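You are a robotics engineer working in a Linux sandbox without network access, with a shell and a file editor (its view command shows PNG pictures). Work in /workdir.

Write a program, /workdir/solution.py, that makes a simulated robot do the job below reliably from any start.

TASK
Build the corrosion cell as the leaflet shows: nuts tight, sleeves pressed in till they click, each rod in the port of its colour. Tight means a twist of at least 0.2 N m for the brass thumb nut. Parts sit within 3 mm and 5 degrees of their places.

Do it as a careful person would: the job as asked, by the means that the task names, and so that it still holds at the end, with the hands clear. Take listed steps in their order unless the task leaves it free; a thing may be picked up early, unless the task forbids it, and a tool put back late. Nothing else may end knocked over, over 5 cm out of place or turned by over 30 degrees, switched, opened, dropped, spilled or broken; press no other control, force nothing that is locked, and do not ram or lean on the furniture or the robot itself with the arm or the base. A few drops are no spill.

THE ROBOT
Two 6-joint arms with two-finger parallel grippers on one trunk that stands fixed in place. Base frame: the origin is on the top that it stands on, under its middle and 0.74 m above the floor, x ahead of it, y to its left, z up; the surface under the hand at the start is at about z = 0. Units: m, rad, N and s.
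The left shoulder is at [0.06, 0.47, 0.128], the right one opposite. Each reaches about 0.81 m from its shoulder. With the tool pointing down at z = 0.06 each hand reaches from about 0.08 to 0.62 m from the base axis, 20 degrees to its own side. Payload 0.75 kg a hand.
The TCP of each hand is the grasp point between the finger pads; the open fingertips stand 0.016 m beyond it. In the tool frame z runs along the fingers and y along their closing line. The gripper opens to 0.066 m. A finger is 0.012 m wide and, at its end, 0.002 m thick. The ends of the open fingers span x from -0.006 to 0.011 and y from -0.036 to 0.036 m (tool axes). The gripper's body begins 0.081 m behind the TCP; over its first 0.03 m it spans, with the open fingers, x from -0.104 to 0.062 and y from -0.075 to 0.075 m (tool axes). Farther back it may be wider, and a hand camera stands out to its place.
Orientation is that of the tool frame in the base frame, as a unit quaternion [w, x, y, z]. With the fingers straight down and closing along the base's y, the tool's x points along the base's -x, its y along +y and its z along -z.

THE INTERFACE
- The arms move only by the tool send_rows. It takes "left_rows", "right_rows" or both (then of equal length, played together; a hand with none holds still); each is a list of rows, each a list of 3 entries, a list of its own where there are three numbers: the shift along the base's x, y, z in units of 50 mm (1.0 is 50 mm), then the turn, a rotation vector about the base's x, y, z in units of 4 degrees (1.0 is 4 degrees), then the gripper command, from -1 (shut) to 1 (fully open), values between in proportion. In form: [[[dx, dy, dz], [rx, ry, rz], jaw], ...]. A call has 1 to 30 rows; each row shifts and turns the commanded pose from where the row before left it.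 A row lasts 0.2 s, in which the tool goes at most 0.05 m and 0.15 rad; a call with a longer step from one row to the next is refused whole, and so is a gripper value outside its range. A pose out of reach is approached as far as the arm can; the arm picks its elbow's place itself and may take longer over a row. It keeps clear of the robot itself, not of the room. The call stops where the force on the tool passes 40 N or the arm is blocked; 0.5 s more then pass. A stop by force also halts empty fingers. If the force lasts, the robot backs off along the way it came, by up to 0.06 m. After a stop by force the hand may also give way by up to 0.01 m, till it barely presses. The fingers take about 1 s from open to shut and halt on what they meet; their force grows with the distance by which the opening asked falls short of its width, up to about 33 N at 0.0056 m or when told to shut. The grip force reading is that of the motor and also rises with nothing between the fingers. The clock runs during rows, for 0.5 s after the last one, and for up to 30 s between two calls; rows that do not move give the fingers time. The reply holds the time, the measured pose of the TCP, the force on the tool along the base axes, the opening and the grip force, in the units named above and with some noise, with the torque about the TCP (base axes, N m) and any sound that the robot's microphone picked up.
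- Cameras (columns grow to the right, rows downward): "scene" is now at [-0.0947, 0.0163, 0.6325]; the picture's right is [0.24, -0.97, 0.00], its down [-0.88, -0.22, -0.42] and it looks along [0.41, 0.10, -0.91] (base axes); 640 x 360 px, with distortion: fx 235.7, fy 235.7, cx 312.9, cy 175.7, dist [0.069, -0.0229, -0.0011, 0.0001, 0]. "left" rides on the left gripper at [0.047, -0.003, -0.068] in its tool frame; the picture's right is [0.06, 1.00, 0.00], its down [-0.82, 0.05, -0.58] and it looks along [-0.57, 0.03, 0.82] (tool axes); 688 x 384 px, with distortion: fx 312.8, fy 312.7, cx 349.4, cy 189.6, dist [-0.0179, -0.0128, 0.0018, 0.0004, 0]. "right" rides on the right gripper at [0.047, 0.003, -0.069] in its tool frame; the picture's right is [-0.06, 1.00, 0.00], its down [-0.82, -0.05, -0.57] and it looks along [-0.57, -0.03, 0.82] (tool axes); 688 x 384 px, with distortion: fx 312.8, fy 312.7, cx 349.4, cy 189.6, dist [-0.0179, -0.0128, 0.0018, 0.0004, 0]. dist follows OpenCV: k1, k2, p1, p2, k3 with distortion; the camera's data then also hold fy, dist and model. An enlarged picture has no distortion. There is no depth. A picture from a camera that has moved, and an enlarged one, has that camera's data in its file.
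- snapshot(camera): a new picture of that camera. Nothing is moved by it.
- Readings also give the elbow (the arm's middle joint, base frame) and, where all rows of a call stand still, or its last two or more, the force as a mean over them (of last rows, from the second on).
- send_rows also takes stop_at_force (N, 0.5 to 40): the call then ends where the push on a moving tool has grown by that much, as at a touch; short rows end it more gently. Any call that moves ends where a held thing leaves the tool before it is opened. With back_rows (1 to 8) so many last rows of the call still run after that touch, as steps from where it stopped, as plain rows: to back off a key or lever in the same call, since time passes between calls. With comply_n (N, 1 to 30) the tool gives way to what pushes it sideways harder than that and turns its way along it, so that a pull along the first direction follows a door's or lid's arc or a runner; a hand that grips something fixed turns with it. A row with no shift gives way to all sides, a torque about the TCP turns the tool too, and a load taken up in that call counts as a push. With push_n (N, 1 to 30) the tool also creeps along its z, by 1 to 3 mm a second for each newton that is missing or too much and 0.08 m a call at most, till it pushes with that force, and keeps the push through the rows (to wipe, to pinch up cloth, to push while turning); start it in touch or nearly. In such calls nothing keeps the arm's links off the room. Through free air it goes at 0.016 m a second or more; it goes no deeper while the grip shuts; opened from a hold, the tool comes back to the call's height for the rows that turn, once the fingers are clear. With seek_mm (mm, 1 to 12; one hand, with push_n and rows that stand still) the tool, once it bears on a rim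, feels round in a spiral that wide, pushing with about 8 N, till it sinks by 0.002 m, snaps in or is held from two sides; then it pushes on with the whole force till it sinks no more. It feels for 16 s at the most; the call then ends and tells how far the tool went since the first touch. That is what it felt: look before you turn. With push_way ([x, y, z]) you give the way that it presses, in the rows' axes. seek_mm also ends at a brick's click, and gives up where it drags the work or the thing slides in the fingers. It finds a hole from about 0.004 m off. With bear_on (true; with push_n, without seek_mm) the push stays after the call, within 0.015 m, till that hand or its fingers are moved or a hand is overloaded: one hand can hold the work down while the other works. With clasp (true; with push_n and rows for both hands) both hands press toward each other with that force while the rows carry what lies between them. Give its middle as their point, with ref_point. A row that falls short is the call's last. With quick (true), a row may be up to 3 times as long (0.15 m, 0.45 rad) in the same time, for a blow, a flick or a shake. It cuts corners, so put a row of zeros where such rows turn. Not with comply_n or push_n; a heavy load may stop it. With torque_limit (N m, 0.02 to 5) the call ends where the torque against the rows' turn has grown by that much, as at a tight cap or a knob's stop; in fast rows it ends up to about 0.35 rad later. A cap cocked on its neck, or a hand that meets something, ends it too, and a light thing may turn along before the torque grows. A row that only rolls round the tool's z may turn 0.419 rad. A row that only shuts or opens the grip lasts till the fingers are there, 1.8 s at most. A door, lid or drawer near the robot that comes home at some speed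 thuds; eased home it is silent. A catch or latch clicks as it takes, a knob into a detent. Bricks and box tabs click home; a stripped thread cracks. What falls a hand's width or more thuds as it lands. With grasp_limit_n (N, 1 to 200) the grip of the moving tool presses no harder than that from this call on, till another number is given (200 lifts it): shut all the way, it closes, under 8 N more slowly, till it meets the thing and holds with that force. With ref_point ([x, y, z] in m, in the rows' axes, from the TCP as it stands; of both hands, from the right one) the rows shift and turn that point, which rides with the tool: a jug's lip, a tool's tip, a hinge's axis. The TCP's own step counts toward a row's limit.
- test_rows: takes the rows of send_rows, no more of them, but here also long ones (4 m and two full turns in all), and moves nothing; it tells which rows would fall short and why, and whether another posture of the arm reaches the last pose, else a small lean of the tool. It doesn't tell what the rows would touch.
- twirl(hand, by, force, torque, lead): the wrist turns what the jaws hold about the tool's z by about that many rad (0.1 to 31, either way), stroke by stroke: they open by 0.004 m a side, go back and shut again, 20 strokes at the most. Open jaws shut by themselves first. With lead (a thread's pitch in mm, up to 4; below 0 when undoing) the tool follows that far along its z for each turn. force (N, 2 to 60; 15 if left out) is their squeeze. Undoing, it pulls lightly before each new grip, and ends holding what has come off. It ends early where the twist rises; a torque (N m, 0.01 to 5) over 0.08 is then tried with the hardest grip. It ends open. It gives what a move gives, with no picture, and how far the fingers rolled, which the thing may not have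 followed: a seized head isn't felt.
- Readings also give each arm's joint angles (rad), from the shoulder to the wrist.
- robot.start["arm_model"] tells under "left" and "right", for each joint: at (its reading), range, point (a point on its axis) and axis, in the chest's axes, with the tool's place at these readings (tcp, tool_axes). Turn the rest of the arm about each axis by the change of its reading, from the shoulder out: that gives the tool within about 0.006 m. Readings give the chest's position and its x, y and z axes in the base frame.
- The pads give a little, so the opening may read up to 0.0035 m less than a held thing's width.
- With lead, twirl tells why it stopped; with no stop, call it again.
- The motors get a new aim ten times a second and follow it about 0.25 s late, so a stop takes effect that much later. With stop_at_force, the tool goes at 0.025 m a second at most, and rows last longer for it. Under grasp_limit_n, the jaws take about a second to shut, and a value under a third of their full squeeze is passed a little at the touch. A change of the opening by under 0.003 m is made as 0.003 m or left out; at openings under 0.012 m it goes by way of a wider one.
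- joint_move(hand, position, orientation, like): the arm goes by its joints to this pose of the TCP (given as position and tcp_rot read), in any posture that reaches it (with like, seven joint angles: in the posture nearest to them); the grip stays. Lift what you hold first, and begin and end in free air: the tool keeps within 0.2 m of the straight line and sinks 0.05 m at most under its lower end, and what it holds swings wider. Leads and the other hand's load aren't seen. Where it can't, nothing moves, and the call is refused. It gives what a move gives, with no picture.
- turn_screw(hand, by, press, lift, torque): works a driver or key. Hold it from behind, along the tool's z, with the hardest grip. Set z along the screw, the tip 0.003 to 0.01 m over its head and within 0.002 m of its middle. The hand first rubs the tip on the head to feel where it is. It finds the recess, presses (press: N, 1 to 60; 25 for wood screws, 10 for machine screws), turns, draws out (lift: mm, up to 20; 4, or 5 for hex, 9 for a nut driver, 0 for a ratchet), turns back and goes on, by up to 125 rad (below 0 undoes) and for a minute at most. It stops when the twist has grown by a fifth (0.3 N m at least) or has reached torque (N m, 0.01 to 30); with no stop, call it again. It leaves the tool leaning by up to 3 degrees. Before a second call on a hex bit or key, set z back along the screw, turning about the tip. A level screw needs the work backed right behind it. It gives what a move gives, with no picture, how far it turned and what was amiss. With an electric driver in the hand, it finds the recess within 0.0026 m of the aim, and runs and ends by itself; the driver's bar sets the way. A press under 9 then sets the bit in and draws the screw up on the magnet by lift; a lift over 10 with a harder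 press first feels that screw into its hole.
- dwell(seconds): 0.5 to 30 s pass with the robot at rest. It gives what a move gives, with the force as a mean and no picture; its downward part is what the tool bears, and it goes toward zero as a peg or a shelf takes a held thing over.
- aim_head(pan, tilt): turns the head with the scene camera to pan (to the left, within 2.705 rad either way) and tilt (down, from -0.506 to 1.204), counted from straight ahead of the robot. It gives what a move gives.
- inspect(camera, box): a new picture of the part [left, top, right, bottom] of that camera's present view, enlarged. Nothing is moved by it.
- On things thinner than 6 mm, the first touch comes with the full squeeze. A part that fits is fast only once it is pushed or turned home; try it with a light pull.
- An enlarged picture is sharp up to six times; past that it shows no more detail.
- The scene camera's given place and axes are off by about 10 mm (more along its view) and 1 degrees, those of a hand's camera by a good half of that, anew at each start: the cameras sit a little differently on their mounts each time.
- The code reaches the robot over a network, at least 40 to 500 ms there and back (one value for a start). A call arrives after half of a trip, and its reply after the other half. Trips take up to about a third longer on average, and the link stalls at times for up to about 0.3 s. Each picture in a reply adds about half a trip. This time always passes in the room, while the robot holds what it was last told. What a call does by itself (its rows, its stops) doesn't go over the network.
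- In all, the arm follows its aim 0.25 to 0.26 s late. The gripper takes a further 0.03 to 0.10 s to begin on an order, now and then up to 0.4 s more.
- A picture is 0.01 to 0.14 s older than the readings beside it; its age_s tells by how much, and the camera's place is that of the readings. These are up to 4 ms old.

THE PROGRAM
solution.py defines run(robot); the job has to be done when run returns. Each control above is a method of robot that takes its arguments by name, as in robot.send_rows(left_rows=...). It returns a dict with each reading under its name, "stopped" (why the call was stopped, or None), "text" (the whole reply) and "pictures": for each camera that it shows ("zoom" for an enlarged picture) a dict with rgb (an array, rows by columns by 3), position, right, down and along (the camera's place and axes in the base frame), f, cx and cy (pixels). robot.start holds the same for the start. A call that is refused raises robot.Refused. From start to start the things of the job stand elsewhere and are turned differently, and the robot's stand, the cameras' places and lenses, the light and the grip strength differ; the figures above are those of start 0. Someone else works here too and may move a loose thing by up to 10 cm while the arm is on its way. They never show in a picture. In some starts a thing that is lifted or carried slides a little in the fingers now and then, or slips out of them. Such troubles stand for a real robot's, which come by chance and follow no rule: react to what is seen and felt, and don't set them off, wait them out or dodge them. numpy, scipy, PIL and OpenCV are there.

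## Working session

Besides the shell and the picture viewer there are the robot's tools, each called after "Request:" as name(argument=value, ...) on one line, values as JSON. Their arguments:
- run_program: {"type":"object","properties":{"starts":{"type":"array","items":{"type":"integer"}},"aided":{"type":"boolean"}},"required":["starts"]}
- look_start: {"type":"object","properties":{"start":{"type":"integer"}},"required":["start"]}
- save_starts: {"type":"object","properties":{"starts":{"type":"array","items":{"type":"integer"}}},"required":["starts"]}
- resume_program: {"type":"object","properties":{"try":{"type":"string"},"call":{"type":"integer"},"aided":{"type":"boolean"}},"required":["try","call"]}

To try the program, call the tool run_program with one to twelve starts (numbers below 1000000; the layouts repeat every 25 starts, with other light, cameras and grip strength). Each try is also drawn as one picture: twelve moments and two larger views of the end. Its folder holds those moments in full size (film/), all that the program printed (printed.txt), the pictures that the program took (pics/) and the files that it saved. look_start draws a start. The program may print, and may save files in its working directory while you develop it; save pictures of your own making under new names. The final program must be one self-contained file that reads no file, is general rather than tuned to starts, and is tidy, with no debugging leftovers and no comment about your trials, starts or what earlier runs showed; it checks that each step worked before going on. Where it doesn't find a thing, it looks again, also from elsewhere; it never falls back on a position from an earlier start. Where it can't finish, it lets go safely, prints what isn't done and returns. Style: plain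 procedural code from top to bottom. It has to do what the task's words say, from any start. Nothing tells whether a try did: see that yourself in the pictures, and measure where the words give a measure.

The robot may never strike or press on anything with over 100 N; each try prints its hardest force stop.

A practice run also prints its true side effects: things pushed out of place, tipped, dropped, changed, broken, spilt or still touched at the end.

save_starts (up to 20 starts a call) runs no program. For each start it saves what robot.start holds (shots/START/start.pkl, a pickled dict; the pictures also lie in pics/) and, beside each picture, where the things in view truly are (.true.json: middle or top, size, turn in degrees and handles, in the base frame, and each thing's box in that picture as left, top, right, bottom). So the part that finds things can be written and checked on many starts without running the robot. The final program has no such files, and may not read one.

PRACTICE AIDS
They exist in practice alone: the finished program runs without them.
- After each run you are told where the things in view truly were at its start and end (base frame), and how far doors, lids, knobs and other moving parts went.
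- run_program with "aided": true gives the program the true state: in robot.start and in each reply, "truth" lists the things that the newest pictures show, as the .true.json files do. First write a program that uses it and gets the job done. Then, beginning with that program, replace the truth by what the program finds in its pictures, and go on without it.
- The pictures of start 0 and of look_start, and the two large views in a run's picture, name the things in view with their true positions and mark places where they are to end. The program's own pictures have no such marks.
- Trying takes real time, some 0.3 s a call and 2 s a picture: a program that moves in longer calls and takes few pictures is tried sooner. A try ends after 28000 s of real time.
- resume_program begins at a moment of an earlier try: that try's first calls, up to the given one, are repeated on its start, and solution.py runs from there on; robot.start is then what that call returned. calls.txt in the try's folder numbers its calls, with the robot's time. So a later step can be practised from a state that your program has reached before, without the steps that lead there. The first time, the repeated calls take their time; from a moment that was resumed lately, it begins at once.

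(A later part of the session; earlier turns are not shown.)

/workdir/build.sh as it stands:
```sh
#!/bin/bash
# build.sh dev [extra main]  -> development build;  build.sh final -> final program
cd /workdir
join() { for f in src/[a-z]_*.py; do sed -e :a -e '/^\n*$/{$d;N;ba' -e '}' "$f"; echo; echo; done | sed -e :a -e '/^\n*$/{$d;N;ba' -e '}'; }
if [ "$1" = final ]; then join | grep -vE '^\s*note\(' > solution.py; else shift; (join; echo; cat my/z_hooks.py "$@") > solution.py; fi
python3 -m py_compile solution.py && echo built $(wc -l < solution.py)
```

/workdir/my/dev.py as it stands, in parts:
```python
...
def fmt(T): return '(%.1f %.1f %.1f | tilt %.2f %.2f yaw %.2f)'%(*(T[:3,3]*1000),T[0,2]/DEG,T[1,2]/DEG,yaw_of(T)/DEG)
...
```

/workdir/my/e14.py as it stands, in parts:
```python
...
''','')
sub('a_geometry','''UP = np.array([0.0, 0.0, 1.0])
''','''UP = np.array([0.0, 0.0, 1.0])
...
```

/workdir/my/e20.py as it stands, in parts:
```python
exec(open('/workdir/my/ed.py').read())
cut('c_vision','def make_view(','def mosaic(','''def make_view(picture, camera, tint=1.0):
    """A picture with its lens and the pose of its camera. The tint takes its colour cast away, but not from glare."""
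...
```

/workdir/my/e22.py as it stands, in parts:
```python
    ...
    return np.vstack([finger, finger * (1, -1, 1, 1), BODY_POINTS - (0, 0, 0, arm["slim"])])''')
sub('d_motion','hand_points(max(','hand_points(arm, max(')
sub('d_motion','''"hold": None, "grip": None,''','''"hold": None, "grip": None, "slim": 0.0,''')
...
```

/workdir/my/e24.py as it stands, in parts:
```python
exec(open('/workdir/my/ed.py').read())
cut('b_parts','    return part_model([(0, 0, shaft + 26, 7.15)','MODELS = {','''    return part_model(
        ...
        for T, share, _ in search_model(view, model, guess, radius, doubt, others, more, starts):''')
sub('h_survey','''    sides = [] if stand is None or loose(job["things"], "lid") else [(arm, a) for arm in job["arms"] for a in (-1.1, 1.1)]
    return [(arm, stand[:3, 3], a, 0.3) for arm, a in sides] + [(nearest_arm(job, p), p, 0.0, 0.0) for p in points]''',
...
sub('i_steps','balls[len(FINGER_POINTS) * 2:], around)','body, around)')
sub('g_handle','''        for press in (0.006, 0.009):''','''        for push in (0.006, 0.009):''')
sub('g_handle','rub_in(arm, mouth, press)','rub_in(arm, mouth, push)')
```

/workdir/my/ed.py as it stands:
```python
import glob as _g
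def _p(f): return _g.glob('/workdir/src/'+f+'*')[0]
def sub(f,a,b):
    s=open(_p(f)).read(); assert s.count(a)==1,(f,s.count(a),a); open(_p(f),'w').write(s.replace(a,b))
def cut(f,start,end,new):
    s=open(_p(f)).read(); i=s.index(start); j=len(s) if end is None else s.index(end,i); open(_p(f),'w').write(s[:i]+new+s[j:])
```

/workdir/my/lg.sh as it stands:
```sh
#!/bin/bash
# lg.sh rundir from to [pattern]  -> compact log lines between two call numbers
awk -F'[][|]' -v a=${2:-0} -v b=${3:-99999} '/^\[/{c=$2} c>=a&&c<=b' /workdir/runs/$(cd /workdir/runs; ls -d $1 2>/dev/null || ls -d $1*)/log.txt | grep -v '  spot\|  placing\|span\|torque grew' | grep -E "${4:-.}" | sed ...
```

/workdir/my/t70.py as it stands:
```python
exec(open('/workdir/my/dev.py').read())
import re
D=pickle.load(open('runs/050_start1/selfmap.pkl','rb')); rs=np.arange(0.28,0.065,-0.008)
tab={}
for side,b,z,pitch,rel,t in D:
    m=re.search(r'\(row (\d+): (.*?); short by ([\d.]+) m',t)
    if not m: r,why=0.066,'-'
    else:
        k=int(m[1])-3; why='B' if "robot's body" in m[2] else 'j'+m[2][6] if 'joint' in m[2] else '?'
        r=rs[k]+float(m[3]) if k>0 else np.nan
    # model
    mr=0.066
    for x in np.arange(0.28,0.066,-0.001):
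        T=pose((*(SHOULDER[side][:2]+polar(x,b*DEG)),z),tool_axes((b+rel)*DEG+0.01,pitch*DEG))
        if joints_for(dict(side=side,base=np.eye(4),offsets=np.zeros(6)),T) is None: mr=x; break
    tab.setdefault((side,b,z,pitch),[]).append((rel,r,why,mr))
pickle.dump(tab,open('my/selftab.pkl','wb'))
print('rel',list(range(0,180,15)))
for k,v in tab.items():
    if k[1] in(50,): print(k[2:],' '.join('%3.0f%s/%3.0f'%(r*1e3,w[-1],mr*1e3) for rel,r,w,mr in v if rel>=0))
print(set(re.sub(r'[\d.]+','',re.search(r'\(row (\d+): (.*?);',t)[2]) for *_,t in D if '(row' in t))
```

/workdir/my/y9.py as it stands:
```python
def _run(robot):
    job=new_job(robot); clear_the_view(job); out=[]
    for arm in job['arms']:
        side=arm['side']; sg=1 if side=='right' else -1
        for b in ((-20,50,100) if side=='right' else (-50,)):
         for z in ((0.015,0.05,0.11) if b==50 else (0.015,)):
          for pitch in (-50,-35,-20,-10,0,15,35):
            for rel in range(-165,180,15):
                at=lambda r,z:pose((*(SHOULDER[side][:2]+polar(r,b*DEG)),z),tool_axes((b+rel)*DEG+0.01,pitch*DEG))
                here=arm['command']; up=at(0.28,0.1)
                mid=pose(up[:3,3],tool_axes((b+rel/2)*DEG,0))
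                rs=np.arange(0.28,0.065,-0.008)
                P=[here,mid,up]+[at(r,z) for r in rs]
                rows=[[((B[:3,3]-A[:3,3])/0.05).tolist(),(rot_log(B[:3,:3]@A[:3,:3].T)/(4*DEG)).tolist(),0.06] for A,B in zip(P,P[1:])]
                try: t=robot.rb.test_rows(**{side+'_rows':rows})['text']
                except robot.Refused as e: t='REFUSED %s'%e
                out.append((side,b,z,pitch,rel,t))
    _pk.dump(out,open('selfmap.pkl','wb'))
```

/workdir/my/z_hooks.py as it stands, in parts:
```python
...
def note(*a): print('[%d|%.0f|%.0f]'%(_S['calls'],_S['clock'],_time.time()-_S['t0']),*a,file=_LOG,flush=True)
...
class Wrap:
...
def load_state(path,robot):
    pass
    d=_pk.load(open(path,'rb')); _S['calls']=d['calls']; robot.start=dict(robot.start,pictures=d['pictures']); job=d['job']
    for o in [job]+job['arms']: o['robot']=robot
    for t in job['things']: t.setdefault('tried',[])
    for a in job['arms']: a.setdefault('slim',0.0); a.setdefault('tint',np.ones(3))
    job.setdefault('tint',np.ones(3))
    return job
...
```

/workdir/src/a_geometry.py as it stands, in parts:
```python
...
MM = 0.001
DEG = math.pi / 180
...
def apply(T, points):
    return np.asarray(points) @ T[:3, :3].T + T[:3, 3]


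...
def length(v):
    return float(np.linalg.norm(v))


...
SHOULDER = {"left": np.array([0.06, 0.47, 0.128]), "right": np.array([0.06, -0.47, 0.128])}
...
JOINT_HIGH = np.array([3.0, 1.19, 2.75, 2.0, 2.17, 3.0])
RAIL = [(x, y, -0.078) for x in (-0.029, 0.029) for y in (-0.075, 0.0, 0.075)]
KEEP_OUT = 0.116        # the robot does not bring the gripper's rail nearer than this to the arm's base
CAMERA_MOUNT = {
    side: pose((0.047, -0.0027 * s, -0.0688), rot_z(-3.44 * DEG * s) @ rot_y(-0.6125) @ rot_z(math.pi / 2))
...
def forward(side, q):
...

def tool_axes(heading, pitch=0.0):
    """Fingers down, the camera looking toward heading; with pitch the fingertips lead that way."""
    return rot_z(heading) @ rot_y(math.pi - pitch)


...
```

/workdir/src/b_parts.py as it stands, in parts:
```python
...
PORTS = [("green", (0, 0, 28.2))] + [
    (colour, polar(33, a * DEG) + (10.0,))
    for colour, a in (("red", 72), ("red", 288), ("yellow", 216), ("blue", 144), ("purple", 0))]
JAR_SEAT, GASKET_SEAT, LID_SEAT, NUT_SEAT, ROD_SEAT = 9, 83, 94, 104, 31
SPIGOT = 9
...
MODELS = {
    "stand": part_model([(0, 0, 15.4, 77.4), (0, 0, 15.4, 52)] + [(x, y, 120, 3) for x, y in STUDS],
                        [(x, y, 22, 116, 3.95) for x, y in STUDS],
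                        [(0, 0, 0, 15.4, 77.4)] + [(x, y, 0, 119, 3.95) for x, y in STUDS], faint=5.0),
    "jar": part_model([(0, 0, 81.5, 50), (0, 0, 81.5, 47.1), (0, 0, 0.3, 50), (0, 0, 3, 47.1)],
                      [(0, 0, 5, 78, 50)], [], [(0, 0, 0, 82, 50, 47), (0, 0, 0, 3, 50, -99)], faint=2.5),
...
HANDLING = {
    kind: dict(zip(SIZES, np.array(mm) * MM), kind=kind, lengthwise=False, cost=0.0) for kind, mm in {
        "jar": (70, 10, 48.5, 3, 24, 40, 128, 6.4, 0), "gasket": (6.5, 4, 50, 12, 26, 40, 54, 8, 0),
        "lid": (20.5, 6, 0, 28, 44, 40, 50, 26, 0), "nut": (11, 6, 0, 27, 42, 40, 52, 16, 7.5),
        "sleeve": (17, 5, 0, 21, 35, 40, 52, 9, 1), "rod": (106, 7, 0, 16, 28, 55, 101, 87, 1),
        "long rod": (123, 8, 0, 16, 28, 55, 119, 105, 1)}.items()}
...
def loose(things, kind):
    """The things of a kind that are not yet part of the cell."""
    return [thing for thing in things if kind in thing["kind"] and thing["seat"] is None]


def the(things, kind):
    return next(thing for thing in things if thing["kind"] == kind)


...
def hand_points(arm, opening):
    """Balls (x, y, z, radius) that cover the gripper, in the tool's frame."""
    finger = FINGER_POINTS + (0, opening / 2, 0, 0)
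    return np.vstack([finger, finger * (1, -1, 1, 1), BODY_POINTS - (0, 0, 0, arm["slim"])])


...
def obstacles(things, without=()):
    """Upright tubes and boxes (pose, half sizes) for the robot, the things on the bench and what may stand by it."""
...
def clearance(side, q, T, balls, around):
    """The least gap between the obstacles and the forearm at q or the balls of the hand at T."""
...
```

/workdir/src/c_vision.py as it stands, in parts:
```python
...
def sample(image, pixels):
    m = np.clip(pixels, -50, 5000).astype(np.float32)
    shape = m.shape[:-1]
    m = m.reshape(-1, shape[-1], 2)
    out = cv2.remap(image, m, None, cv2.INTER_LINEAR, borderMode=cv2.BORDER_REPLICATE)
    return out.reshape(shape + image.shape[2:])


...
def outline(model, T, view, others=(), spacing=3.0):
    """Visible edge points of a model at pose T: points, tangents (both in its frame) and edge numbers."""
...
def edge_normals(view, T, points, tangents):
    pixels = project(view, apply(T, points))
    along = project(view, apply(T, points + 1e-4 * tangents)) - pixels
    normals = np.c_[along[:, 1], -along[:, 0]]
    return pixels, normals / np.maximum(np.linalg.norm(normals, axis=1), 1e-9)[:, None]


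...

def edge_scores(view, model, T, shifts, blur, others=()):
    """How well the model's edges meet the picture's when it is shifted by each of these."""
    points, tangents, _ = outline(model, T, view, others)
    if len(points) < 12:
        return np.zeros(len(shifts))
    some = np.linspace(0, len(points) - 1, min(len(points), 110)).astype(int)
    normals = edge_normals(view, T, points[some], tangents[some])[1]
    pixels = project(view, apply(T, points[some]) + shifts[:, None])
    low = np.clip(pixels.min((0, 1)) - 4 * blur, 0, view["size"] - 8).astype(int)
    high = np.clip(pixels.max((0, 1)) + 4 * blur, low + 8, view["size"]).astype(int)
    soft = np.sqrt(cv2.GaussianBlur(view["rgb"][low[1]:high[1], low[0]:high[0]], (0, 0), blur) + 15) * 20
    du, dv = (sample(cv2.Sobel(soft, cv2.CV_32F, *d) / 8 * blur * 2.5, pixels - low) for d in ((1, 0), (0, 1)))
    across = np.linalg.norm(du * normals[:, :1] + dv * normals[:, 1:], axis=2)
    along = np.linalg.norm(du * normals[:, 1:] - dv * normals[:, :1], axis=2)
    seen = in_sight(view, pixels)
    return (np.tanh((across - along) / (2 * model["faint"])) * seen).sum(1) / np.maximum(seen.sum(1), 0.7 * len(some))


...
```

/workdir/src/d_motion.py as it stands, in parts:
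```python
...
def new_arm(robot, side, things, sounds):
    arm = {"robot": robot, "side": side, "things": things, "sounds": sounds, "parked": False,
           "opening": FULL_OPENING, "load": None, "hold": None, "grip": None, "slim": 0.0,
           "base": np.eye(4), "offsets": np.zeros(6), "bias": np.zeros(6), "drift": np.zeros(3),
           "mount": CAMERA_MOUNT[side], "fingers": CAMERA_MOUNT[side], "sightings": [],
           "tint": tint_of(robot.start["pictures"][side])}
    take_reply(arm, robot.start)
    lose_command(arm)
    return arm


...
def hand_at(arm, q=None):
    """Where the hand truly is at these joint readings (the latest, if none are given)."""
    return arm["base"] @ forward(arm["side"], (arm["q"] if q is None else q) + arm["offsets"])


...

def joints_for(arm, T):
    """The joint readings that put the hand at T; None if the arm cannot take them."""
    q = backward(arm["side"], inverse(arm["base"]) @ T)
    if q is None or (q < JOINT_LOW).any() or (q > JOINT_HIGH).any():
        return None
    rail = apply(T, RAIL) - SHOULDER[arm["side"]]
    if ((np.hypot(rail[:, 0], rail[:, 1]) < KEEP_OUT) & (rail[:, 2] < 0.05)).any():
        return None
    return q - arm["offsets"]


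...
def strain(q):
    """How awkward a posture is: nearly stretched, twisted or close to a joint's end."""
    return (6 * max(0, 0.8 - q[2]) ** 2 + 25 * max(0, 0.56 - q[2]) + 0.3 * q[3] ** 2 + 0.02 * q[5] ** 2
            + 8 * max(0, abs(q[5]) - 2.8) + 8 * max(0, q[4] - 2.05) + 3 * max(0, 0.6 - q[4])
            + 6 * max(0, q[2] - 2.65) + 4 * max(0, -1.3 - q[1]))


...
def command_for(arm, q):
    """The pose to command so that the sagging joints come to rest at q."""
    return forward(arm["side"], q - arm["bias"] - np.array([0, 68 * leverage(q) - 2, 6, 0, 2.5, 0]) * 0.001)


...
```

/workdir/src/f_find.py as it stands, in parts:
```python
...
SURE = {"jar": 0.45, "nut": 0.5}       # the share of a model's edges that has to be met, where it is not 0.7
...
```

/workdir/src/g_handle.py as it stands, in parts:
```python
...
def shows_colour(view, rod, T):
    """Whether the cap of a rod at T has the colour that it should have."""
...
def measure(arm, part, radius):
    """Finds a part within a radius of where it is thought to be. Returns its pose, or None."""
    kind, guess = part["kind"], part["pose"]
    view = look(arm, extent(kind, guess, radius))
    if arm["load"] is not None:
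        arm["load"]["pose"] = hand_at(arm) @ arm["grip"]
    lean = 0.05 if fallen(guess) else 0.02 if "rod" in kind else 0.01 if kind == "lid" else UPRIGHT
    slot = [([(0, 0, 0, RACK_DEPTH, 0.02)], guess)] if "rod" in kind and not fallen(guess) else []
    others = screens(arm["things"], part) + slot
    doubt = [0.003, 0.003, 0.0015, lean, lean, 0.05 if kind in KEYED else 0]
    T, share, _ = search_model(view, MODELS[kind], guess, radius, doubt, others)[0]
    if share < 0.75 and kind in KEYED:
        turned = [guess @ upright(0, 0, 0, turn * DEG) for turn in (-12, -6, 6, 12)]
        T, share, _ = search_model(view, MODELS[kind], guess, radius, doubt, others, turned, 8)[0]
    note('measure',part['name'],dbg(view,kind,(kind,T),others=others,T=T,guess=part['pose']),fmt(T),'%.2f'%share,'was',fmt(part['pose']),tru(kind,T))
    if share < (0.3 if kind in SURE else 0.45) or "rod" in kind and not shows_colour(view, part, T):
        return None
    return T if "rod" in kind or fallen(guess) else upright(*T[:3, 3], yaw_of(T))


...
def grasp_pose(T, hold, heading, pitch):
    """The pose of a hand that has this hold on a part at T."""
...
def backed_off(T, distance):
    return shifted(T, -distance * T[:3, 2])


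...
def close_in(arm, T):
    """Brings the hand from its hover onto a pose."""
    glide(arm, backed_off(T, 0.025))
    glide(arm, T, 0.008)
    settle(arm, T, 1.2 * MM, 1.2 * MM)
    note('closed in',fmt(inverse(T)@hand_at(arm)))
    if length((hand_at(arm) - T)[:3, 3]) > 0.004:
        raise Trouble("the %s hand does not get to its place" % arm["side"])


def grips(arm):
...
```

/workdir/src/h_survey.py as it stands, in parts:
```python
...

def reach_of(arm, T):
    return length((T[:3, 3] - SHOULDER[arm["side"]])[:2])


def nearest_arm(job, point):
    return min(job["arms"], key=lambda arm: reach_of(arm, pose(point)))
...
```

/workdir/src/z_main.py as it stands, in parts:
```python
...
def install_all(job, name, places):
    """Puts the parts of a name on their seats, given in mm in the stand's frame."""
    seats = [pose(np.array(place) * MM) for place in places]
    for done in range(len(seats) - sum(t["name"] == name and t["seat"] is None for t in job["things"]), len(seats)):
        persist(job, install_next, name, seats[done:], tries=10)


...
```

```bash
cd /workdir && cat > my/e25.py <<'E'
exec(open('/workdir/my/ed.py').read())
sub('c_vision','''def edge_scores(view,''','''def share_above_grain(view, model, T, others):
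    """The share of a faint model's edge points at which the picture changes much more than it does round them."""
    points, tangents, _ = outline(model, T, view, others)
    if len(points) < 12:
        return 0.0
    pixels, normals = edge_normals(view, T, points, tangents)
    across = sample(view["rgb"], pixels[:, None] + normals[:, None] * np.arange(-24, 25)[:, None]).mean(2)
    across = cv2.blur(np.log(across + 15), (1, 5))
    slope = abs(across[:, 2:] - across[:, :-2])
    return float((slope[:, 22:25].max(1) > 4 * np.median(slope)).mean())


def edge_scores(view,''')
sub('g_handle','''    if share < (0.3 if kind in SURE else 0.45) or "rod" in kind and not shows_colour(view, part, T):
        return None
''','''    note('  above grain %.2f'%share_above_grain(view, MODELS[kind], T, others)) if kind=='jar' else 0
    is_there = share_above_grain(view, MODELS[kind], T, others) > 0.3 if kind == "jar" else share > 0.42
    if not is_there or "rod" in kind and not shows_colour(view, part, T):
        return None
''')
sub('a_geometry','''RAIL = [(x, y, -0.078) for x in (-0.029, 0.029) for y in (-0.075, 0.0, 0.075)]
KEEP_OUT = 0.116        # the robot does not bring the gripper's rail nearer than this to the arm's base
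''','''RAIL = [(x, y, -0.078) for x in (-0.029, 0.029) for y in (-0.075, 0.0, 0.075)]
FINGER_BACKS = [(0, -0.023, 0), (0, 0.023, 0)]
''')
sub('a_geometry','''def tool_axes(heading, pitch=0.0):''','''def room_at_base(side, q):
    """How much nearer the robot lets the gripper's rail and fingers come to the arm's own base."""
    x, y, z = (apply(forward(side, q), RAIL + FINGER_BACKS) - SHOULDER[side] * (1, 1, 0)).T
    n = len(RAIL)
    least = np.r_[np.where(z[:n] < 0.178, 0.116, 0), np.interp(z[n:], (0.015, 0.05, 0.1, 0.12), (0.118, 0.133, 0.133, 0))]
    return (np.hypot(x, y) - least).min()


def tool_axes(heading, pitch=0.0):''')
sub('d_motion','''    rail = apply(T, RAIL) - SHOULDER[arm["side"]]
    if ((np.hypot(rail[:, 0], rail[:, 1]) < KEEP_OUT) & (rail[:, 2] < 0.05)).any():
        return None
    return q - arm["offsets"]
''','''    q = q - arm["offsets"]
    return None if reach_of(arm, T) < 0.27 and room_at_base(arm["side"], q) < arm["shy"] else q
''')
sub('h_survey','''def reach_of(arm, T):
    return length((T[:3, 3] - SHOULDER[arm["side"]])[:2])


''','')
sub('d_motion','''def joints_for(arm, T):''','''def reach_of(arm, T):
    return length((T[:3, 3] - SHOULDER[arm["side"]])[:2])


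def joints_for(arm, T):''')
sub('d_motion','''"slim": 0.0,''','''"slim": 0.0, "shy": 0.0,''')
sub('g_handle','''    if length((hand_at(arm) - T)[:3, 3]) > 0.004:
        raise''','''    if length((hand_at(arm) - T)[:3, 3]) > 0.004:
        if "robot's body" in arm["reply"]["text"]:
            arm["shy"] += 3 * MM
        raise''')
E
python3 my/e25.py && sed -i "s/a.setdefault('slim',0.0);/a.setdefault('slim',0.0); a.setdefault('shy',0.0);/" my/z_hooks.py && sed -i 's/offsets=np.zeros(6))/offsets=np.zeros(6),shy=0.0)/' my/t70.py && python3 my/t70.py; cat my/mock.py
```

```text
rel [0, 15, 30, 45, 60, 75, 90, 105, 120, 135, 150, 165]
(0.015, -50) 112B/115 109B/122 120B/128 134B/133 147B/137 157B/162 169B/184 188B/197 207B/216 227B/247 234B/280 265B/280
(0.015, -35) 114B/115 114B/122 124B/128 139B/133 151B/157 164B/176 175B/189 191B/197 207B/213 218B/229 235B/258 268B/280
(0.015, -20) 119B/116 117B/122 129B/135 147B/157 163B/175 173B/187 175B/190 192B/198 200B/207 197B/205 225B/214 250B/224
(0.015, -10) 127B/131 128B/130 142B/152 159B/172 172B/186 177B/192 175B/189 190B/197 193B/201 183B/196 172B/183 192B/187
(0.015, 0) 137B/152 139B/152 153B/167 169B/185 179B/194 180B/195 175B/187 177B/195 180B/194 175B/184 163B/166 165B/152
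(0.015, 15) 198B/207 196B/205 188B/198 182B/201 195B/204 196B/197 184B/190 175B/189 173B/180 163B/163 147B/142 133B/124
(0.015, 35) 215?/280 215B/275 204B/256 214B/227 213B/212 199B/195 186B/188 171B/175 159B/155 148B/132 135B/127 122B/280
(0.05, -50) 129B/131 130B/137 141B/143 149B/148 154B/152 157B/162 166B/184 180B/197 205B/216 214B/238 238B/280 272B/280
(0.05, -35) 127B/131 129B/137 139B/143 148B/148 152B/157 161B/176 168B/189 174B/197 188B/213 195B/217 235B/242 267B/261
(0.05, -20) 126B/131 126B/137 137B/143 145B/157 158B/175 167B/187 169B/190 174B/198 182B/207 182B/205 173B/193 194B/202
(0.05, -10) 124B/131 124B/137 134B/152 150B/172 164B/186 170B/192 170B/189 173B/197 179B/201 174B/196 164B/180 152B/162
(0.05, 0) 128B/144 129B/144 141B/167 158B/185 170B/194 174B/195 170B/187 172B/195 173B/194 167B/184 155B/166 141B/143
(0.05, 15) 140B/184 143B/181 158B/188 174B/201 181B/204 179B/197 171B/190 169B/189 167B/180 158B/163 145B/142 131B/136
(0.05, 35) 214B/280 209B/260 198B/240 194B/217 194B/212 183B/195 170B/188 167B/175 159B/155 148B/148 142B/142 133B/275
(0.11, -50)  76B/ 66  86B/ 68  92B/ 75  99B/ 80 105B/ 85 108B/120 115B/161 128B/195 145B/216 160B/224 178B/247 223B/279
(0.11, -35)  77B/ 66  86B/ 68  92B/ 75  98B/ 80 104B/ 96 103B/134 113B/169 121B/197 135B/213 143B/217 140B/208 176B/204
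(0.11, -20)  76B/ 66  85B/ 68  91B/ 75  97B/ 87 103B/119 105B/150 106B/178 110B/198 116B/207 119B/205 113B/193 143B/170
(0.11, -10)  66-/ 66  83B/ 68  91B/ 75  98B/ 80 101B/ 85 103B/ 88 103B/ 89 104B/ 88 102B/ 85 102B/ 80  95B/ 74 113B/ 68
(0.11, 0)  66-/ 66  81B/ 68  91B/ 75  99B/ 80 102B/ 85 102B/ 88 102B/ 89 101B/ 88  97B/ 85  90B/ 80  81B/ 74  66-/ 68
(0.11, 15)  66-/164  79B/166  91B/188  98B/201 104B/204 109B/197 107B/179 106B/154 100B/124  90B/ 94  81B/ 74  66-/ 72
(0.11, 35) 119?/212 125B/203 136B/209 134B/217 121B/212 108B/195 107B/167 105B/131 106B/ 93  97B/ 80  85B/ 74  77B/214
{"the arm can't take that pose from this posture", "the arm would meet the robot's body", 'joint  at its end ( is at the shoulder)'}
# kinematic mock of the whole job: python3 my/mock.py seed layouts...
src=open('/workdir/my/t15.py').read(); exec(src[:src.index('for s in [int')])
import traceback,os
LOG=[]
def note(*a):
    if a[0] in('TROUBLE','route'): LOG.append(' '.join(map(str,a[:4])))
    if a[0]=='PLAN' and a[1]=='RESCUE': LOG.append('RESCUE(%.1f %s)'%(a[4],a[5] and a[5][0][0]+"%.0f h%.0f"%(a[5][2][1],a[5][1]*1e3)))
    elif a[0]=='PLAN' and (a[2] or not os.environ.get('FALL')): LOG.append('%s%s%.0f'%(a[1][0],(a[2] or 'X')[0].upper(),a[3][1] if a[2] else 0))
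dbg=fmt=tru=checkpoint=trouble_picture=lambda *a,**k:''
class Refused(Exception): pass
rng=np.random.default_rng(int(sys.argv[1]))
def play(arm,path,**o):
    cmds=[arm['command']]+[command_for(arm,q) for q in path]; rows_between(cmds,arm['opening']); arm['parked']=False
    arm['aim']=np.array(path[-1]); arm['q']=arm['aim'].copy(); arm['command']=cmds[-1]; arm['force']=np.zeros(3)
    tip=apply(hand_at(arm),TIP); near=min((t for t in arm['things'] if t['kind'] in HANDLING and t['pose'] is not None),key=lambda t:abs(apart(t['pose'],pose(tip))-HANDLING[t['kind']]['aside'])+abs(tip[2]-t['pose'][2,3]-HANDLING[t['kind']]['height']) if not fallen(t['pose']) else length(head_of(t['kind'],t['pose'])-tip)-0.005)
    arm['width']=arm['opening'] if arm['opening']>0 else arm["hold"]["width"]
    if arm['load'] is not None and arm['opening']==0: near=arm['load']
    if 'torque_limit' in o and nut_height(near)<=1e-6: return 'torque'
    s=arm['load'] or near
    if s['kind']=='sleeve' and not s.get('snapped') and tip[2]>0.05 and abs(tip[2]-(0.117 if apart(pose(tip),the(arm['things'],'stand')['pose'])>0.015 else 0.135)-(-0.012 if arm['load'] else 0))<0.003 and apart(pose(tip),the(arm['things'],'stand')['pose'])<0.045 and (not arm['load'] or rng.random()<0.3):
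        s['snapped']=True; arm['sounds'].append('snap')
def regain_command(arm): arm['sure']=True
def look(arm,points=None): pass
def see_load(arm): return 0.0
def measure(arm,part,radius): return part['pose']
def find(job,wanted):
    if any(t['pose'] is None for t in wanted): raise SystemError
def check_lie(arm,part): pass
_install_all=install_all
def install_all(job,name,places):
    th=job['things']; c=[t for t in th if t['name']==name]
    if os.environ.get('FALL') and c[0]['kind'] in SMALL and name not in('yellow rod','blue rod'):
        t=c[rng.integers(len(c))]; k=t['kind']; tilt=88 if 'rod' in k else rng.choice([90,180])
        for _ in range(500):
            T=resting(k,rot_z(rng.uniform(0,7))@rot_y(tilt*DEG),np.r_[t['pose'][:2,3]+polar(rng.uniform(0,0.12),rng.uniform(0,7)),0])
            if distances(load_points(k,T)[:,:3],obstacles(th,[t])).min()>0.002: t['pose']=T; break
        LOG.append('<%s %d at %.0f %.0f>'%(k,tilt,*T[:2,3]*1e3))
        saved=[(x,x['pose']) for x in c]; t1=time.time()
        try: _install_all(job,name,places)
        except SystemError:
            LOG.append('NOPLAN!!')
            for x,p in zip(c,places): x['seat']=pose(np.array(p)*MM); x['pose']=the(th,'stand')['pose']@x['seat']
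        LOG.append('(%.0fs)'%(time.time()-t1))
    else: _install_all(job,name,places)
_print=print
for s in [int(a) for a in sys.argv[2:]] or range(20):
    job=layout(s); th=job['things']; job['robot'].Refused=Refused; LOG.clear(); t0=time.time()
    if the(th,'stand')['pose'] is None: continue
    for t in [t for t in th if t['pose'] is None]:
        while t['pose'] is None:
            T=upright(rng.uniform(0.15,0.45),rng.uniform(-0.4,0.3))
            if 'rod' in t['kind']: t['pose']=the(th,'rack')['pose']@pose((0,min(RACK_SLOTS,key=lambda y:-min(apart(the(th,'rack')['pose']@pose((0,y,0)),r['pose']) for r in th if 'colour' in r and r['pose'] is not None)),0.006))
            elif distances(T[None,:3,3]+(0,0,0.01),obstacles(th))[0]>0.02+MODELS[t['kind']]['radius']: t['pose']=T
    if int(sys.argv[1]):
        movers=[t for t in th if t['kind'] in('jar','gasket','lid','nut','sleeve')]
        for t in [movers[i] for i in rng.permutation(len(movers))[:4]]:
            for _ in range(50):
                T=shifted(t['pose'],polar(rng.uniform(0.03,0.1),rng.uniform(0,7))+(0,))
                if distances(T[None,:3,3]+(0,0,0.01),obstacles(th,[t]))[0]>0.01+MODELS[t['kind']]['radius'] and T[0,3]>0.06: t['pose']=T; break
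    print=lambda *a:None
    try:
        for a in job['arms']:
            a['reply']=job['robot'].start
            if hand_at(a)[2,3]<0.3: play(a,[a['aim']-SHOULDER_JOINT*0.3])
            park(a)
        build_cell(job); clear_the_hands(job); res='ok clicks %d'%clicks(job['arms'][0])
    except Trouble as t: res='FAILED %s'%t
    _print(s,'%.0fs'%(time.time()-t0),res,*LOG,flush=True)
```

```bash
cd /workdir && sed -i 's/    least = np.r_\[np.where(z\[:n\] < 0.178, 0.116, 0), np.interp(z\[n:\], (0.015, 0.05, 0.1, 0.12), (0.118, 0.133, 0.133, 0))\]/XX/' src/a_geometry.py && python3 - <<'E'
exec(open('/workdir/my/ed.py').read())
sub('a_geometry','''    x, y, z = (apply(forward(side, q), RAIL + FINGER_BACKS) - SHOULDER[side] * (1, 1, 0)).T
    n = len(RAIL)
XX
    return (np.hypot(x, y) - least).min()
''','''    T, rooms = forward(side, q), []
    for points, heights, radii in KEEP_OUT:
        x, y, z = (apply(T, points) - SHOULDER[side] * (1, 1, 0)).T
        rooms.append((np.hypot(x, y) - np.interp(z, heights, radii, right=-1)).min())
    return min(rooms)
''')
sub('a_geometry','''RAIL = [(x, y, -0.078) for x in (-0.029, 0.029) for y in (-0.075, 0.0, 0.075)]
FINGER_BACKS = [(0, -0.023, 0), (0, 0.023, 0)]
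''','''RAIL = [(x, y, -0.078) for x in (-0.029, 0.029) for y in (-0.075, 0.0, 0.075)]
FINGER_BACKS = [(0, -0.023, 0), (0, 0.023, 0)]
# The robot keeps these points of the gripper, at these heights, so far from the axis of the arm's base.
KEEP_OUT = [(RAIL, (0, 0.178), (0.116, 0.116)), (FINGER_BACKS, (0.015, 0.05, 0.105), (0.118, 0.133, 0.133))]
''')
E
(python3 my/mock.py 0 14 6 & python3 my/mock.py 0 1 9; wait)
```

```text
14 79s ok clicks 6 jR15 gR0 lL20 nR15 nR0 nR0 sL15 sR0 sX0 sR0 sX0 sL35 sX0 sR0 sX0 RESCUE(1.4 r-15 h17) sR0 gR15 rR15 rR20 yR15 bR15 pR15 route 0.022 0.0 (0, 2, [16, 84, 21, 13])
1 79s ok clicks 6 jL0 gL0 lL0 nR0 nR-5 nR0 sR0 sL0 sR0 sR5 sL0 sR-15 gR15 rR15 rR15 yR15 bR15 route 0.022 0.008 (0, 1, [16, 25, 12]) pR15
6 66s ok clicks 6 jL0 gL0 lL0 nR5 nR10 nR0 sR0 sR0 sR0 sR0 sL0 sR-5 gR15 rR15 route 0.022 0.0 (0, 2, [16, 80, 17, 12]) rR15 yR15 bR20 pR20
9 76s ok clicks 6 jL0 gL0 lL0 nR-15 nR0 nL0 sR0 sR10 sL0 sR0 sR0 sR0 gR15 rR15 rR15 yR15 bR15 pR15
```

```bash
cd /workdir && cat my/y8.py; ls runs/049_start89/states | tr '\n' ' '; ls runs/049_start90/states | tr '\n' ' '
```

```text
def run(robot):
    robot=Wrap(robot); job=load_state('/workdir/runs/046_start69/states/279.pkl',robot)
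    for step in (run_down,snug_down):
        for nut in [t for t in job['things'] if t['kind']=='nut']: persist(job,step,nut)
0.pkl 103.pkl 128.pkl 153.pkl 184.pkl 213.pkl 248.pkl 282.pkl 320.pkl 358.pkl 374.pkl 395.pkl 415.pkl 434.pkl 452.pkl 469.pkl 510.pkl 521.pkl 534.pkl 547.pkl 560.pkl 573.pkl 586.pkl 599.pkl 612.pkl 625.pkl 636.pkl 74.pkl 8.pkl 0.pkl 123.pkl 133.pkl 142.pkl 173.pkl 206.pkl 252.pkl 298.pkl 344.pkl 390.pkl 436.pkl 482.pkl 528.pkl 574.pkl 618.pkl 74.pkl 8.pkl 
```

```bash
cd /workdir && cat > my/y8.py <<'E'

def run(robot):
    robot=Wrap(robot); late=robot.start['clock']>500
    job=load_state('/workdir/runs/049_start89/states/510.pkl' if late else '/workdir/runs/049_start90/states/74.pkl',robot)
    try:
        if late: install_all(job, "sleeve", [(x, y, LID_SEAT + z - SPIGOT) for _, (x, y, z) in PORTS[::-1]])
        else:
            install_all(job, "jar", [(0, 0, JAR_SEAT)])
            install_all(job, "gasket", [(*the(job['things'], "jar")["seat"][:2, 3] / MM, GASKET_SEAT)])
    except Trouble as t: print(t)
E
./build.sh dev my/y8.py
```

```text
built 2504
```

Request:
resume_program(try="049_start90", call=74)

```text
start 90: the program ran to its end; ended at 357 s after 111 calls; force stops 0; side effects: none; picture: runs/051_start90/film.png
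truly, at the start (base frame, m): cell stand middle [0.33, -0.05, 0.06], turned -90.0 degrees; glass jar middle [0.123, -0.102, 0.041], turned 75.0 degrees; orange rim gasket middle [0.343, 0.138, 0.006], turned -153.0 degrees; white cell lid middle [0.386, 0.414, 0.014], turned 152.0 degrees; green specimen rod middle [0.43, -0.323, 0.077], turned -90.0 degrees; purple gas tube middle [0.43, -0.415, 0.068], turned -90.0 degrees; red graphite rod middle [0.43, -0.185, 0.068], turned -90.0 degrees; red graphite rod middle [0.43, -0.369, 0.068], turned -90.0 degrees; blue reference electrode middle [0.43, -0.277, 0.068], turned -90.0 degrees; yellow temperature probe middle [0.43, -0.231, 0.068], turned -90.0 degrees; brass thumb nut middle [0.23, -0.417, 0.008], turned -2.0 degrees; brass thumb nut middle [0.443, -0.098, 0.008], turned 106.0 degrees; brass thumb nut middle [0.287, -0.177, 0.008], turned 54.0 degrees; black port sleeve middle [0.187, 0.051, 0.012], turned -78.0 degrees; black port sleeve middle [0.334, -0.248, 0.012], turned -8.0 degrees; black port sleeve middle [0.238, -0.183, 0.012], turned -142.0 degrees
truly, at the end (base frame, m): cell stand middle [0.33, -0.05, 0.06], turned -90.0 degrees; glass jar middle [0.33, -0.051, 0.05], turned 74.0 degrees; orange rim gasket middle [0.33, -0.05, 0.089], turned -104.0 degrees; white cell lid middle [0.386, 0.414, 0.014], turned 152.0 degrees; green specimen rod middle [0.43, -0.323, 0.077], turned -90.0 degrees; purple gas tube middle [0.43, -0.415, 0.068], turned -90.0 degrees; red graphite rod middle [0.43, -0.185, 0.068], turned -90.0 degrees; red graphite rod middle [0.43, -0.369, 0.068], turned -90.0 degrees; blue reference electrode middle [0.43, -0.277, 0.068], turned -90.0 degrees; yellow temperature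 probe middle [0.43, -0.231, 0.068], turned -90.0 degrees; brass thumb nut middle [0.23, -0.417, 0.008], turned -2.0 degrees; brass thumb nut middle [0.443, -0.098, 0.008], turned 106.0 degrees; brass thumb nut middle [0.287, -0.177, 0.008], turned 54.0 degrees; black port sleeve middle [0.187, 0.051, 0.012], turned -78.0 degrees; black port sleeve middle [0.334, -0.248, 0.012], turned -8.0 degrees; black port sleeve middle [0.238, -0.183, 0.012], turned -142.0 degrees
Trouble: the jar is not where it was
```

Request:
resume_program(try="049_start89", call=510)

```text
start 89: the program ran to its end; ended at 1409 s after 191 calls; force stops 0; side effects: none; picture: runs/052_start89/film.png
truly, at the start (base frame, m): cell stand middle [0.386, -0.057, 0.06], turned -3.0 degrees; glass jar middle [0.304, 0.111, 0.041], turned -88.0 degrees; orange rim gasket middle [0.203, -0.014, 0.006], turned 89.0 degrees; white cell lid middle [0.199, 0.282, 0.014], turned -65.0 degrees; green specimen rod middle [0.428, -0.34, 0.077], turned -91.0 degrees; purple gas tube middle [0.427, -0.432, 0.068], turned -91.0 degrees; red graphite rod middle [0.429, -0.202, 0.068], turned -91.0 degrees; red graphite rod middle [0.427, -0.386, 0.068], turned -91.0 degrees; blue reference electrode middle [0.428, -0.294, 0.068], turned -91.0 degrees; yellow temperature probe middle [0.429, -0.248, 0.068], turned -91.0 degrees; brass thumb nut middle [0.545, -0.396, 0.008], turned -123.0 degrees; brass thumb nut middle [0.321, -0.262, 0.008], turned 116.0 degrees; brass thumb nut middle [0.33, -0.469, 0.008], turned 35.0 degrees; black port sleeve middle [0.137, -0.37, 0.012], turned -110.0 degrees; black port sleeve middle [0.55, -0.311, 0.012], turned 63.0 degrees; black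 port sleeve middle [0.432, -0.517, 0.012], turned 101.0 degrees
truly, at the end (base frame, m): cell stand middle [0.386, -0.057, 0.06], turned -3.0 degrees; glass jar middle [0.386, -0.057, 0.05], turned -167.0 degrees; white cell lid middle [0.386, -0.057, 0.108], turned -4.0 degrees; green specimen rod middle [0.428, -0.34, 0.077], turned -91.0 degrees; purple gas tube middle [0.427, -0.432, 0.068], turned -91.0 degrees; red graphite rod middle [0.429, -0.202, 0.068], turned -91.0 degrees; red graphite rod middle [0.427, -0.386, 0.068], turned -91.0 degrees; blue reference electrode middle [0.428, -0.294, 0.068], turned -91.0 degrees; yellow temperature probe middle [0.429, -0.248, 0.068], turned -91.0 degrees; brass thumb nut middle [0.438, -0.097, 0.111], turned -87.0 degrees; brass thumb nut middle [0.39, 0.008, 0.111], turned 84.0 degrees; brass thumb nut middle [0.331, -0.091, 0.111], turned 46.0 degrees; black port sleeve middle [0.137, -0.37, 0.012], turned -110.0 degrees; black port sleeve middle [0.356, -0.045, 0.107], turned 49.0 degrees; black port sleeve middle [0.389, -0.024, 0.107], turned -163.0 degrees; black port sleeve middle [0.418, -0.049, 0.107], turned 21.0 degrees
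Trouble: the right hand does not get to its place
Trouble: a pose is out of the right arm's reach
Trouble: a pose is out of the right arm's reach
Trouble: a pose is out of the right arm's reach
Trouble: a pose is out of the right arm's reach
Trouble: a pose is out of the right arm's reach
Trouble: a pose is out of the right arm's reach
Trouble: a pose is out of the right arm's reach
Trouble: a pose is out of the right arm's reach
Trouble: a pose is out of the right arm's reach
a step failed 10 times
```

```bash
cd /workdir && W=230 my/lg.sh 052_start89 0 9999 'PLAN|TROUBLE|reach|closed in|measure sleeve' | tail -42;  W=200 my/lg.sh 051_start90 0 9999 'jar|grain'
```

```text
651 > send_rows F [0.5, 0.6, 3.9] w 0.0346 | right hand out of reach, approached as far as the arm can: row 1 (row 1: the arm would meet the robot's body; short by 0.013 m and 0.017 rad)
652 > send_rows F [1.1, 1.8, 2.3] w 0.0346 | right hand out of reach, approached as far as the arm can: row 1 (row 1: the arm would meet the robot's body; short by 0.012 m and 0.017 rad)
653 > send_rows F [0.9, 1.1, 2.5] w 0.0346 | right hand out of reach, approached as far as the arm can: row 1 (row 1: the arm would meet the robot's body; short by 0.011 m and 0.017 rad)
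654 > send_rows F [1.8, 1.0, 3.3] w 0.0346 | right hand out of reach, approached as far as the arm can: row 1 (row 1: the arm would meet the robot's body; short by 0.012 m and 0.017 rad)
654 closed in (1.3 0.5 -8.3 | 0.4 0 -0.4)
654 TROUBLE the right hand does not get to its place File "solution.py", line 1589, in close_in
656 PLAN sleeve None None inf 0
656 PLAN RESCUE sleeve (136.2 -376.1 -0.5 | 0 0.0 -0.0) 2.99490624132613 ('right', np.float64(0.017), array([ 50., -15.]), '(120.0 -150.0 0 | 0 0.0 0.0)')
661 measure sleeve #41 (136.2 -376.1 -0.5 | 0 -0.1 -0.0) 0.96 
661 TROUBLE a pose is out of the right arm's reach File "solution.py", line 742, in need_joints
663 PLAN sleeve None None inf 0
663 PLAN RESCUE sleeve (136.2 -376.1 -0.5 | 0 0.0 -0.0) 3.6628063504706927 ('right', np.float64(0.017), array([ 50., -15.]), '(120.0 -150.0 0 | 0 0.0 0.0)')
666 measure sleeve #43 (136.1 -376.1 -0.5 | 0 -0.1 -0.0) 0.90 
666 TROUBLE a pose is out of the right arm's reach File "solution.py", line 742, in need_joints
668 PLAN sleeve None None inf 0
668 PLAN RESCUE sleeve (136.1 -376.1 -0.5 | 0 0.0 -0.0) 4.404032074997322 ('right', np.float64(0.017), array([ 50., -15.]), '(120.0 -150.0 0 | 0 0.0 0.0)')
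671 measure sleeve #45 (136.4 -375.9 -0.4 | 0 -0.1 -0.0) 0.96 
671 TROUBLE a pose is out of the right arm's reach File "solution.py", line 742, in need_joints
673 PLAN sleeve None None inf 0
673 PLAN RESCUE sleeve (136.4 -375.9 -0.4 | 0 0.0 -0.0) 4.998850933632308 ('right', np.float64(0.017), array([ 50., -15.]), '(120.0 -150.0 0 | 0 0.0 0.0)')
676 measure sleeve #47 (136.2 -375.9 -0.3 | 0 -0.1 -0.0) 0.95 
676 TROUBLE a pose is out of the right arm's reach File "solution.py", line 742, in need_joints
678 PLAN sleeve None None inf 0
678 PLAN RESCUE sleeve (136.2 -375.9 -0.3 | 0 0.0 -0.0) 5.739900198613561 ('right', np.float64(0.017), array([ 50., -15.]), '(120.0 -150.0 0 | 0 0.0 0.0)')
681 measure sleeve #49 (136.3 -376.2 -0.4 | 0 -0.1 -0.0) 0.95 
681 TROUBLE a pose is out of the right arm's reach File "solution.py", line 742, in need_joints
683 PLAN sleeve None None inf 0
683 PLAN RESCUE sleeve (136.3 -376.2 -0.4 | 0 0.0 -0.0) 6.468523689731081 ('right', np.float64(0.017), array([ 50., -15.]), '(120.0 -150.0 0 | 0 0.0 0.0)')
686 measure sleeve #51 (136.1 -376.1 -0.5 | 0 -0.1 -0.0) 0.95 
686 TROUBLE a pose is out of the right arm's reach File "solution.py", line 742, in need_joints
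688 PLAN sleeve None None inf 0
688 PLAN RESCUE sleeve (136.1 -376.1 -0.5 | 0 0.0 -0.0) 7.183450394555745 ('right', np.float64(0.017), array([ 50., -15.]), '(120.0 -150.0 0 | 0 0.0 0.0)')
691 measure sleeve #53 (136.4 -375.8 -0.4 | 0 -0.1 -0.0) 0.96 
691 TROUBLE a pose is out of the right arm's reach File "solution.py", line 742, in need_joints
693 PLAN sleeve None None inf 0
693 PLAN RESCUE sleeve (136.4 -375.8 -0.4 | 0 0.0 -0.0) 7.7824456842196446 ('right', np.float64(0.017), array([ 50., -15.]), '(120.0 -150.0 0 | 0 0.0 0.0)')
696 measure sleeve #55 (136.1 -376.0 -0.5 | 0 -0.1 -0.0) 0.94 
696 TROUBLE a pose is out of the right arm's reach File "solution.py", line 742, in need_joints
698 PLAN sleeve None None inf 0
698 PLAN RESCUE sleeve (136.1 -376.0 -0.5 | 0 0.0 -0.0) 8.570115910495716 ('right', np.float64(0.017), array([ 50., -15.]), '(120.0 -150.0 0 | 0 0.0 0.0)')
701 measure sleeve #57 (136.3 -376.0 -0.2 | 0 -0.1 -0.0) 0.96 
701 TROUBLE a pose is out of the right arm's reach File "solution.py", line 742, in need_joints
74 STEP install_next ['jar'] 
112 PLAN jar right [70. 0.] 0.6868905854901173 0
114 measure jar #28 (126.8 -109.5 0.1 | 0 0 -0.0) 0.46 
114 above grain 0.10
114 TROUBLE the jar is not where it was File "solution.py", line 1442, in locate
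116 STEP install_next ['jar'] 
127 searching ['jar'] []
127 PLAN jar right [30. 0.] 0.6967872838029256 0
129 measure jar #30 (184.0 -38.0 -0.2 | 0 0 -0.0) 0.65 
129 above grain 0.54
133 measure jar #31 (184.1 -37.8 0 | -0.1 0 -0.0) 0.63 
133 above grain 0.40
136 load jar #32 0.62 [-0.25 -0.23 1.84 -0.09 -0.17 0.15] (184.5 -40.2 34.6 | 0 0.6 -0.5) 
138 load jar #33 0.64 [-0.03 -0.95 -0.72 -0.03 0.2 -0.03] (330.6 -52.0 141.2 | -0.1 -0.4 -0.3) 
142 load jar #35 0.61 [ 0.04 -0.01 1.91 0.08 -0.99 -0.02] (335.8 -49.7 23.0 | -1.7 -1.4 -0.1) 
158 measure jar #37 (332.8 -53.4 8.5 | 0 0 -0.4) 0.83 
158 above grain 0.61
158 seated jar [ 0.08 -0.49 -0.67]
```

```bash
cd /workdir && W=230 my/lg.sh 052_start89 640 651 '.' | tail; cat > my/t76.py <<'E'
exec(open('/workdir/my/dev.py').read())
def note(*a): pass
job=pickle.load(open('runs/052_start89/states/656.pkl','rb'))['job']; arm=job['arms'][0]; things=job['things']
part=next(t for t in loose(things,'sleeve')); print(fmt(part['pose']),arm['offsets']*1e3,arm['bias']*1e3,arm['shy'],arm['slim']); arm['shy']=-1
around=obstacles(things,[part]); hold=HANDLING['sleeve']
for pitch in range(0,-60,-5):
  for h in (50,):
    T=grasp_pose(part['pose'],hold,h*DEG,pitch*DEG); row=[]
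    for d in (0,0.01,0.025,0.045):
        B=backed_off(T,d); q=joints_for(arm,B)
        if q is None: row.append('none'); continue
        C=command_for(arm,q); p=C[:3,3]-SHOULDER['right']*(1,1,0)
        row.append('r%.0f z%.0f room %.0f clr %.0f st %.1f'%(np.hypot(*p[:2])*1e3,p[2]*1e3,room_at_base('right',q)*1e3,clearance('right',q,B,hand_points(arm,0.035),around)*1e3,strain(q)))
    print(pitch,h,*row,sep=' | ')
E
python3 my/t76.py
```

```text
645 measure sleeve #37 (361.4 -54.0 96.4 | 0 0 -14.2) 0.90 
645 seated sleeve [-0.19 0.03 0.75]
645 STEP install_next ['sleeve'] 
645 PLAN sleeve None None inf 0
645 PLAN RESCUE sleeve (140.9 -379.6 0 | 0 0.0 -0.0) 2.2322257246630235 ('right', np.float64(0.017), array([ 50., -15.]), '(120.0 -150.0 0 | 0 0.0 0.0)')
647 any way [(96, 0.98, 1, 0), (95, 0.97, 1, 0), (83, 0.98, 10, 0), (83, 0.99, 10, 0), (82, 0.99, 9, 0)]
647 lie sleeve #38 [ 140.92 -379.59 0. ] (136.1 -376.1 -0.5 | 0 -0.6 -0.0) tilt 1 evidence 96 share 0.98 
648 measure sleeve #39 (136.2 -376.1 -0.5 | 0 -0.1 -0.0) 0.93 
650 > send_rows F [-0.1, 1.6, 4.7] w 0.0346 | right hand out of reach, approached as far as the arm can: row 4 (row 4: the arm would meet the robot's body; short by 0.007 m and 0 rad)
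651 > send_rows F [0.5, 0.6, 3.9] w 0.0346 | right hand out of reach, approached as far as the arm can: row 1 (row 1: the arm would meet the robot's body; short by 0.013 m and 0.017 rad)
(136.2 -376.1 -0.5 | tilt 0.00 0.00 yaw -0.00) [  0.     0.93   4.79 -54.44   8.89 -25.32] [-1.35 -3.88 -0.58 -0.79  1.73  0.89] 0.003 0.0
0 | 50 | none | none | none | r129 z75 room -19 clr -11 st 0.3
-5 | 50 | none | r132 z39 room -10 clr -2 st 0.5 | r133 z54 room -9 clr -1 st 0.3 | r134 z74 room -8 clr 1 st 0.0
-10 | 50 | r132 z29 room -3 clr 3 st 0.4 | r134 z39 room -2 clr 6 st 0.2 | r136 z54 room -1 clr 10 st 0.0 | r139 z73 room 2 clr 13 st 0.0
-15 | 50 | r133 z28 room 5 clr 3 st 0.1 | r136 z38 room 4 clr 6 st 0.0 | r139 z52 room 2 clr 20 st 0.0 | r144 z72 room 7 clr 26 st 0.0
-20 | 50 | r134 z27 room 7 clr 3 st 0.0 | r137 z37 room 6 clr 7 st 0.0 | r142 z51 room 5 clr 21 st 0.0 | r149 z70 room 12 clr 38 st 0.0
-25 | 50 | r135 z26 room 8 clr 3 st 0.0 | r139 z36 room 8 clr 8 st 0.0 | r145 z49 room 9 clr 22 st 0.0 | r153 z68 room 16 clr 41 st 0.0
-30 | 50 | r136 z26 room 9 clr 3 st 0.0 | r141 z34 room 10 clr 8 st 0.0 | r148 z48 room 12 clr 22 st 0.0 | r158 z65 room 20 clr 42 st 0.0
-35 | 50 | r137 z25 room 10 clr 3 st 0.0 | r142 z33 room 12 clr 9 st 0.0 | r151 z46 room 15 clr 23 st 0.0 | r162 z62 room 24 clr 43 st 0.0
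-40 | 50 | r137 z24 room 11 clr 2 st 0.0 | r143 z32 room 14 clr 10 st 0.0 | r153 z43 room 18 clr 24 st 0.0 | r165 z59 room 28 clr 44 st 0.0
-45 | 50 | r138 z23 room 12 clr 2 st 0.0 | r145 z30 room 16 clr 10 st 0.0 | r155 z41 room 22 clr 25 st 0.0 | r169 z55 room 31 clr 44 st 0.0
-50 | 50 | r138 z22 room 12 clr -1 st 0.0 | r146 z28 room 17 clr 5 st 0.0 | r157 z38 room 25 clr 15 st 0.0 | r172 z52 room 34 clr 28 st 0.0
-55 | 50 | r138 z21 room 13 clr -14 st 0.0 | r147 z27 room 19 clr -9 st 0.0 | r159 z36 room 27 clr -0 st 0.0 | r175 z48 room 39 clr 11 st 0.0
```

```bash
cd /workdir && python3 - <<'E'
s=open('my/y9.py').read()
s=s.replace("for b in ((-20,50,100) if side=='right' else (-50,)):","for b in ((-30,0,25,50,75,100) if side=='right' else ()):").replace("for z in ((0.015,0.05,0.11) if b==50 else (0.015,)):","for z in (0.015,0.022,0.029,0.036,0.045,0.06,0.08):").replace("(-50,-35,-20,-10,0,15,35)","(-45,-30,-15,0)").replace("range(-165,180,15)","(-15,0,15)")
open('my/y9.py','w').write(s)
E
./build.sh dev my/y9.py
```

```text
built 2512
```

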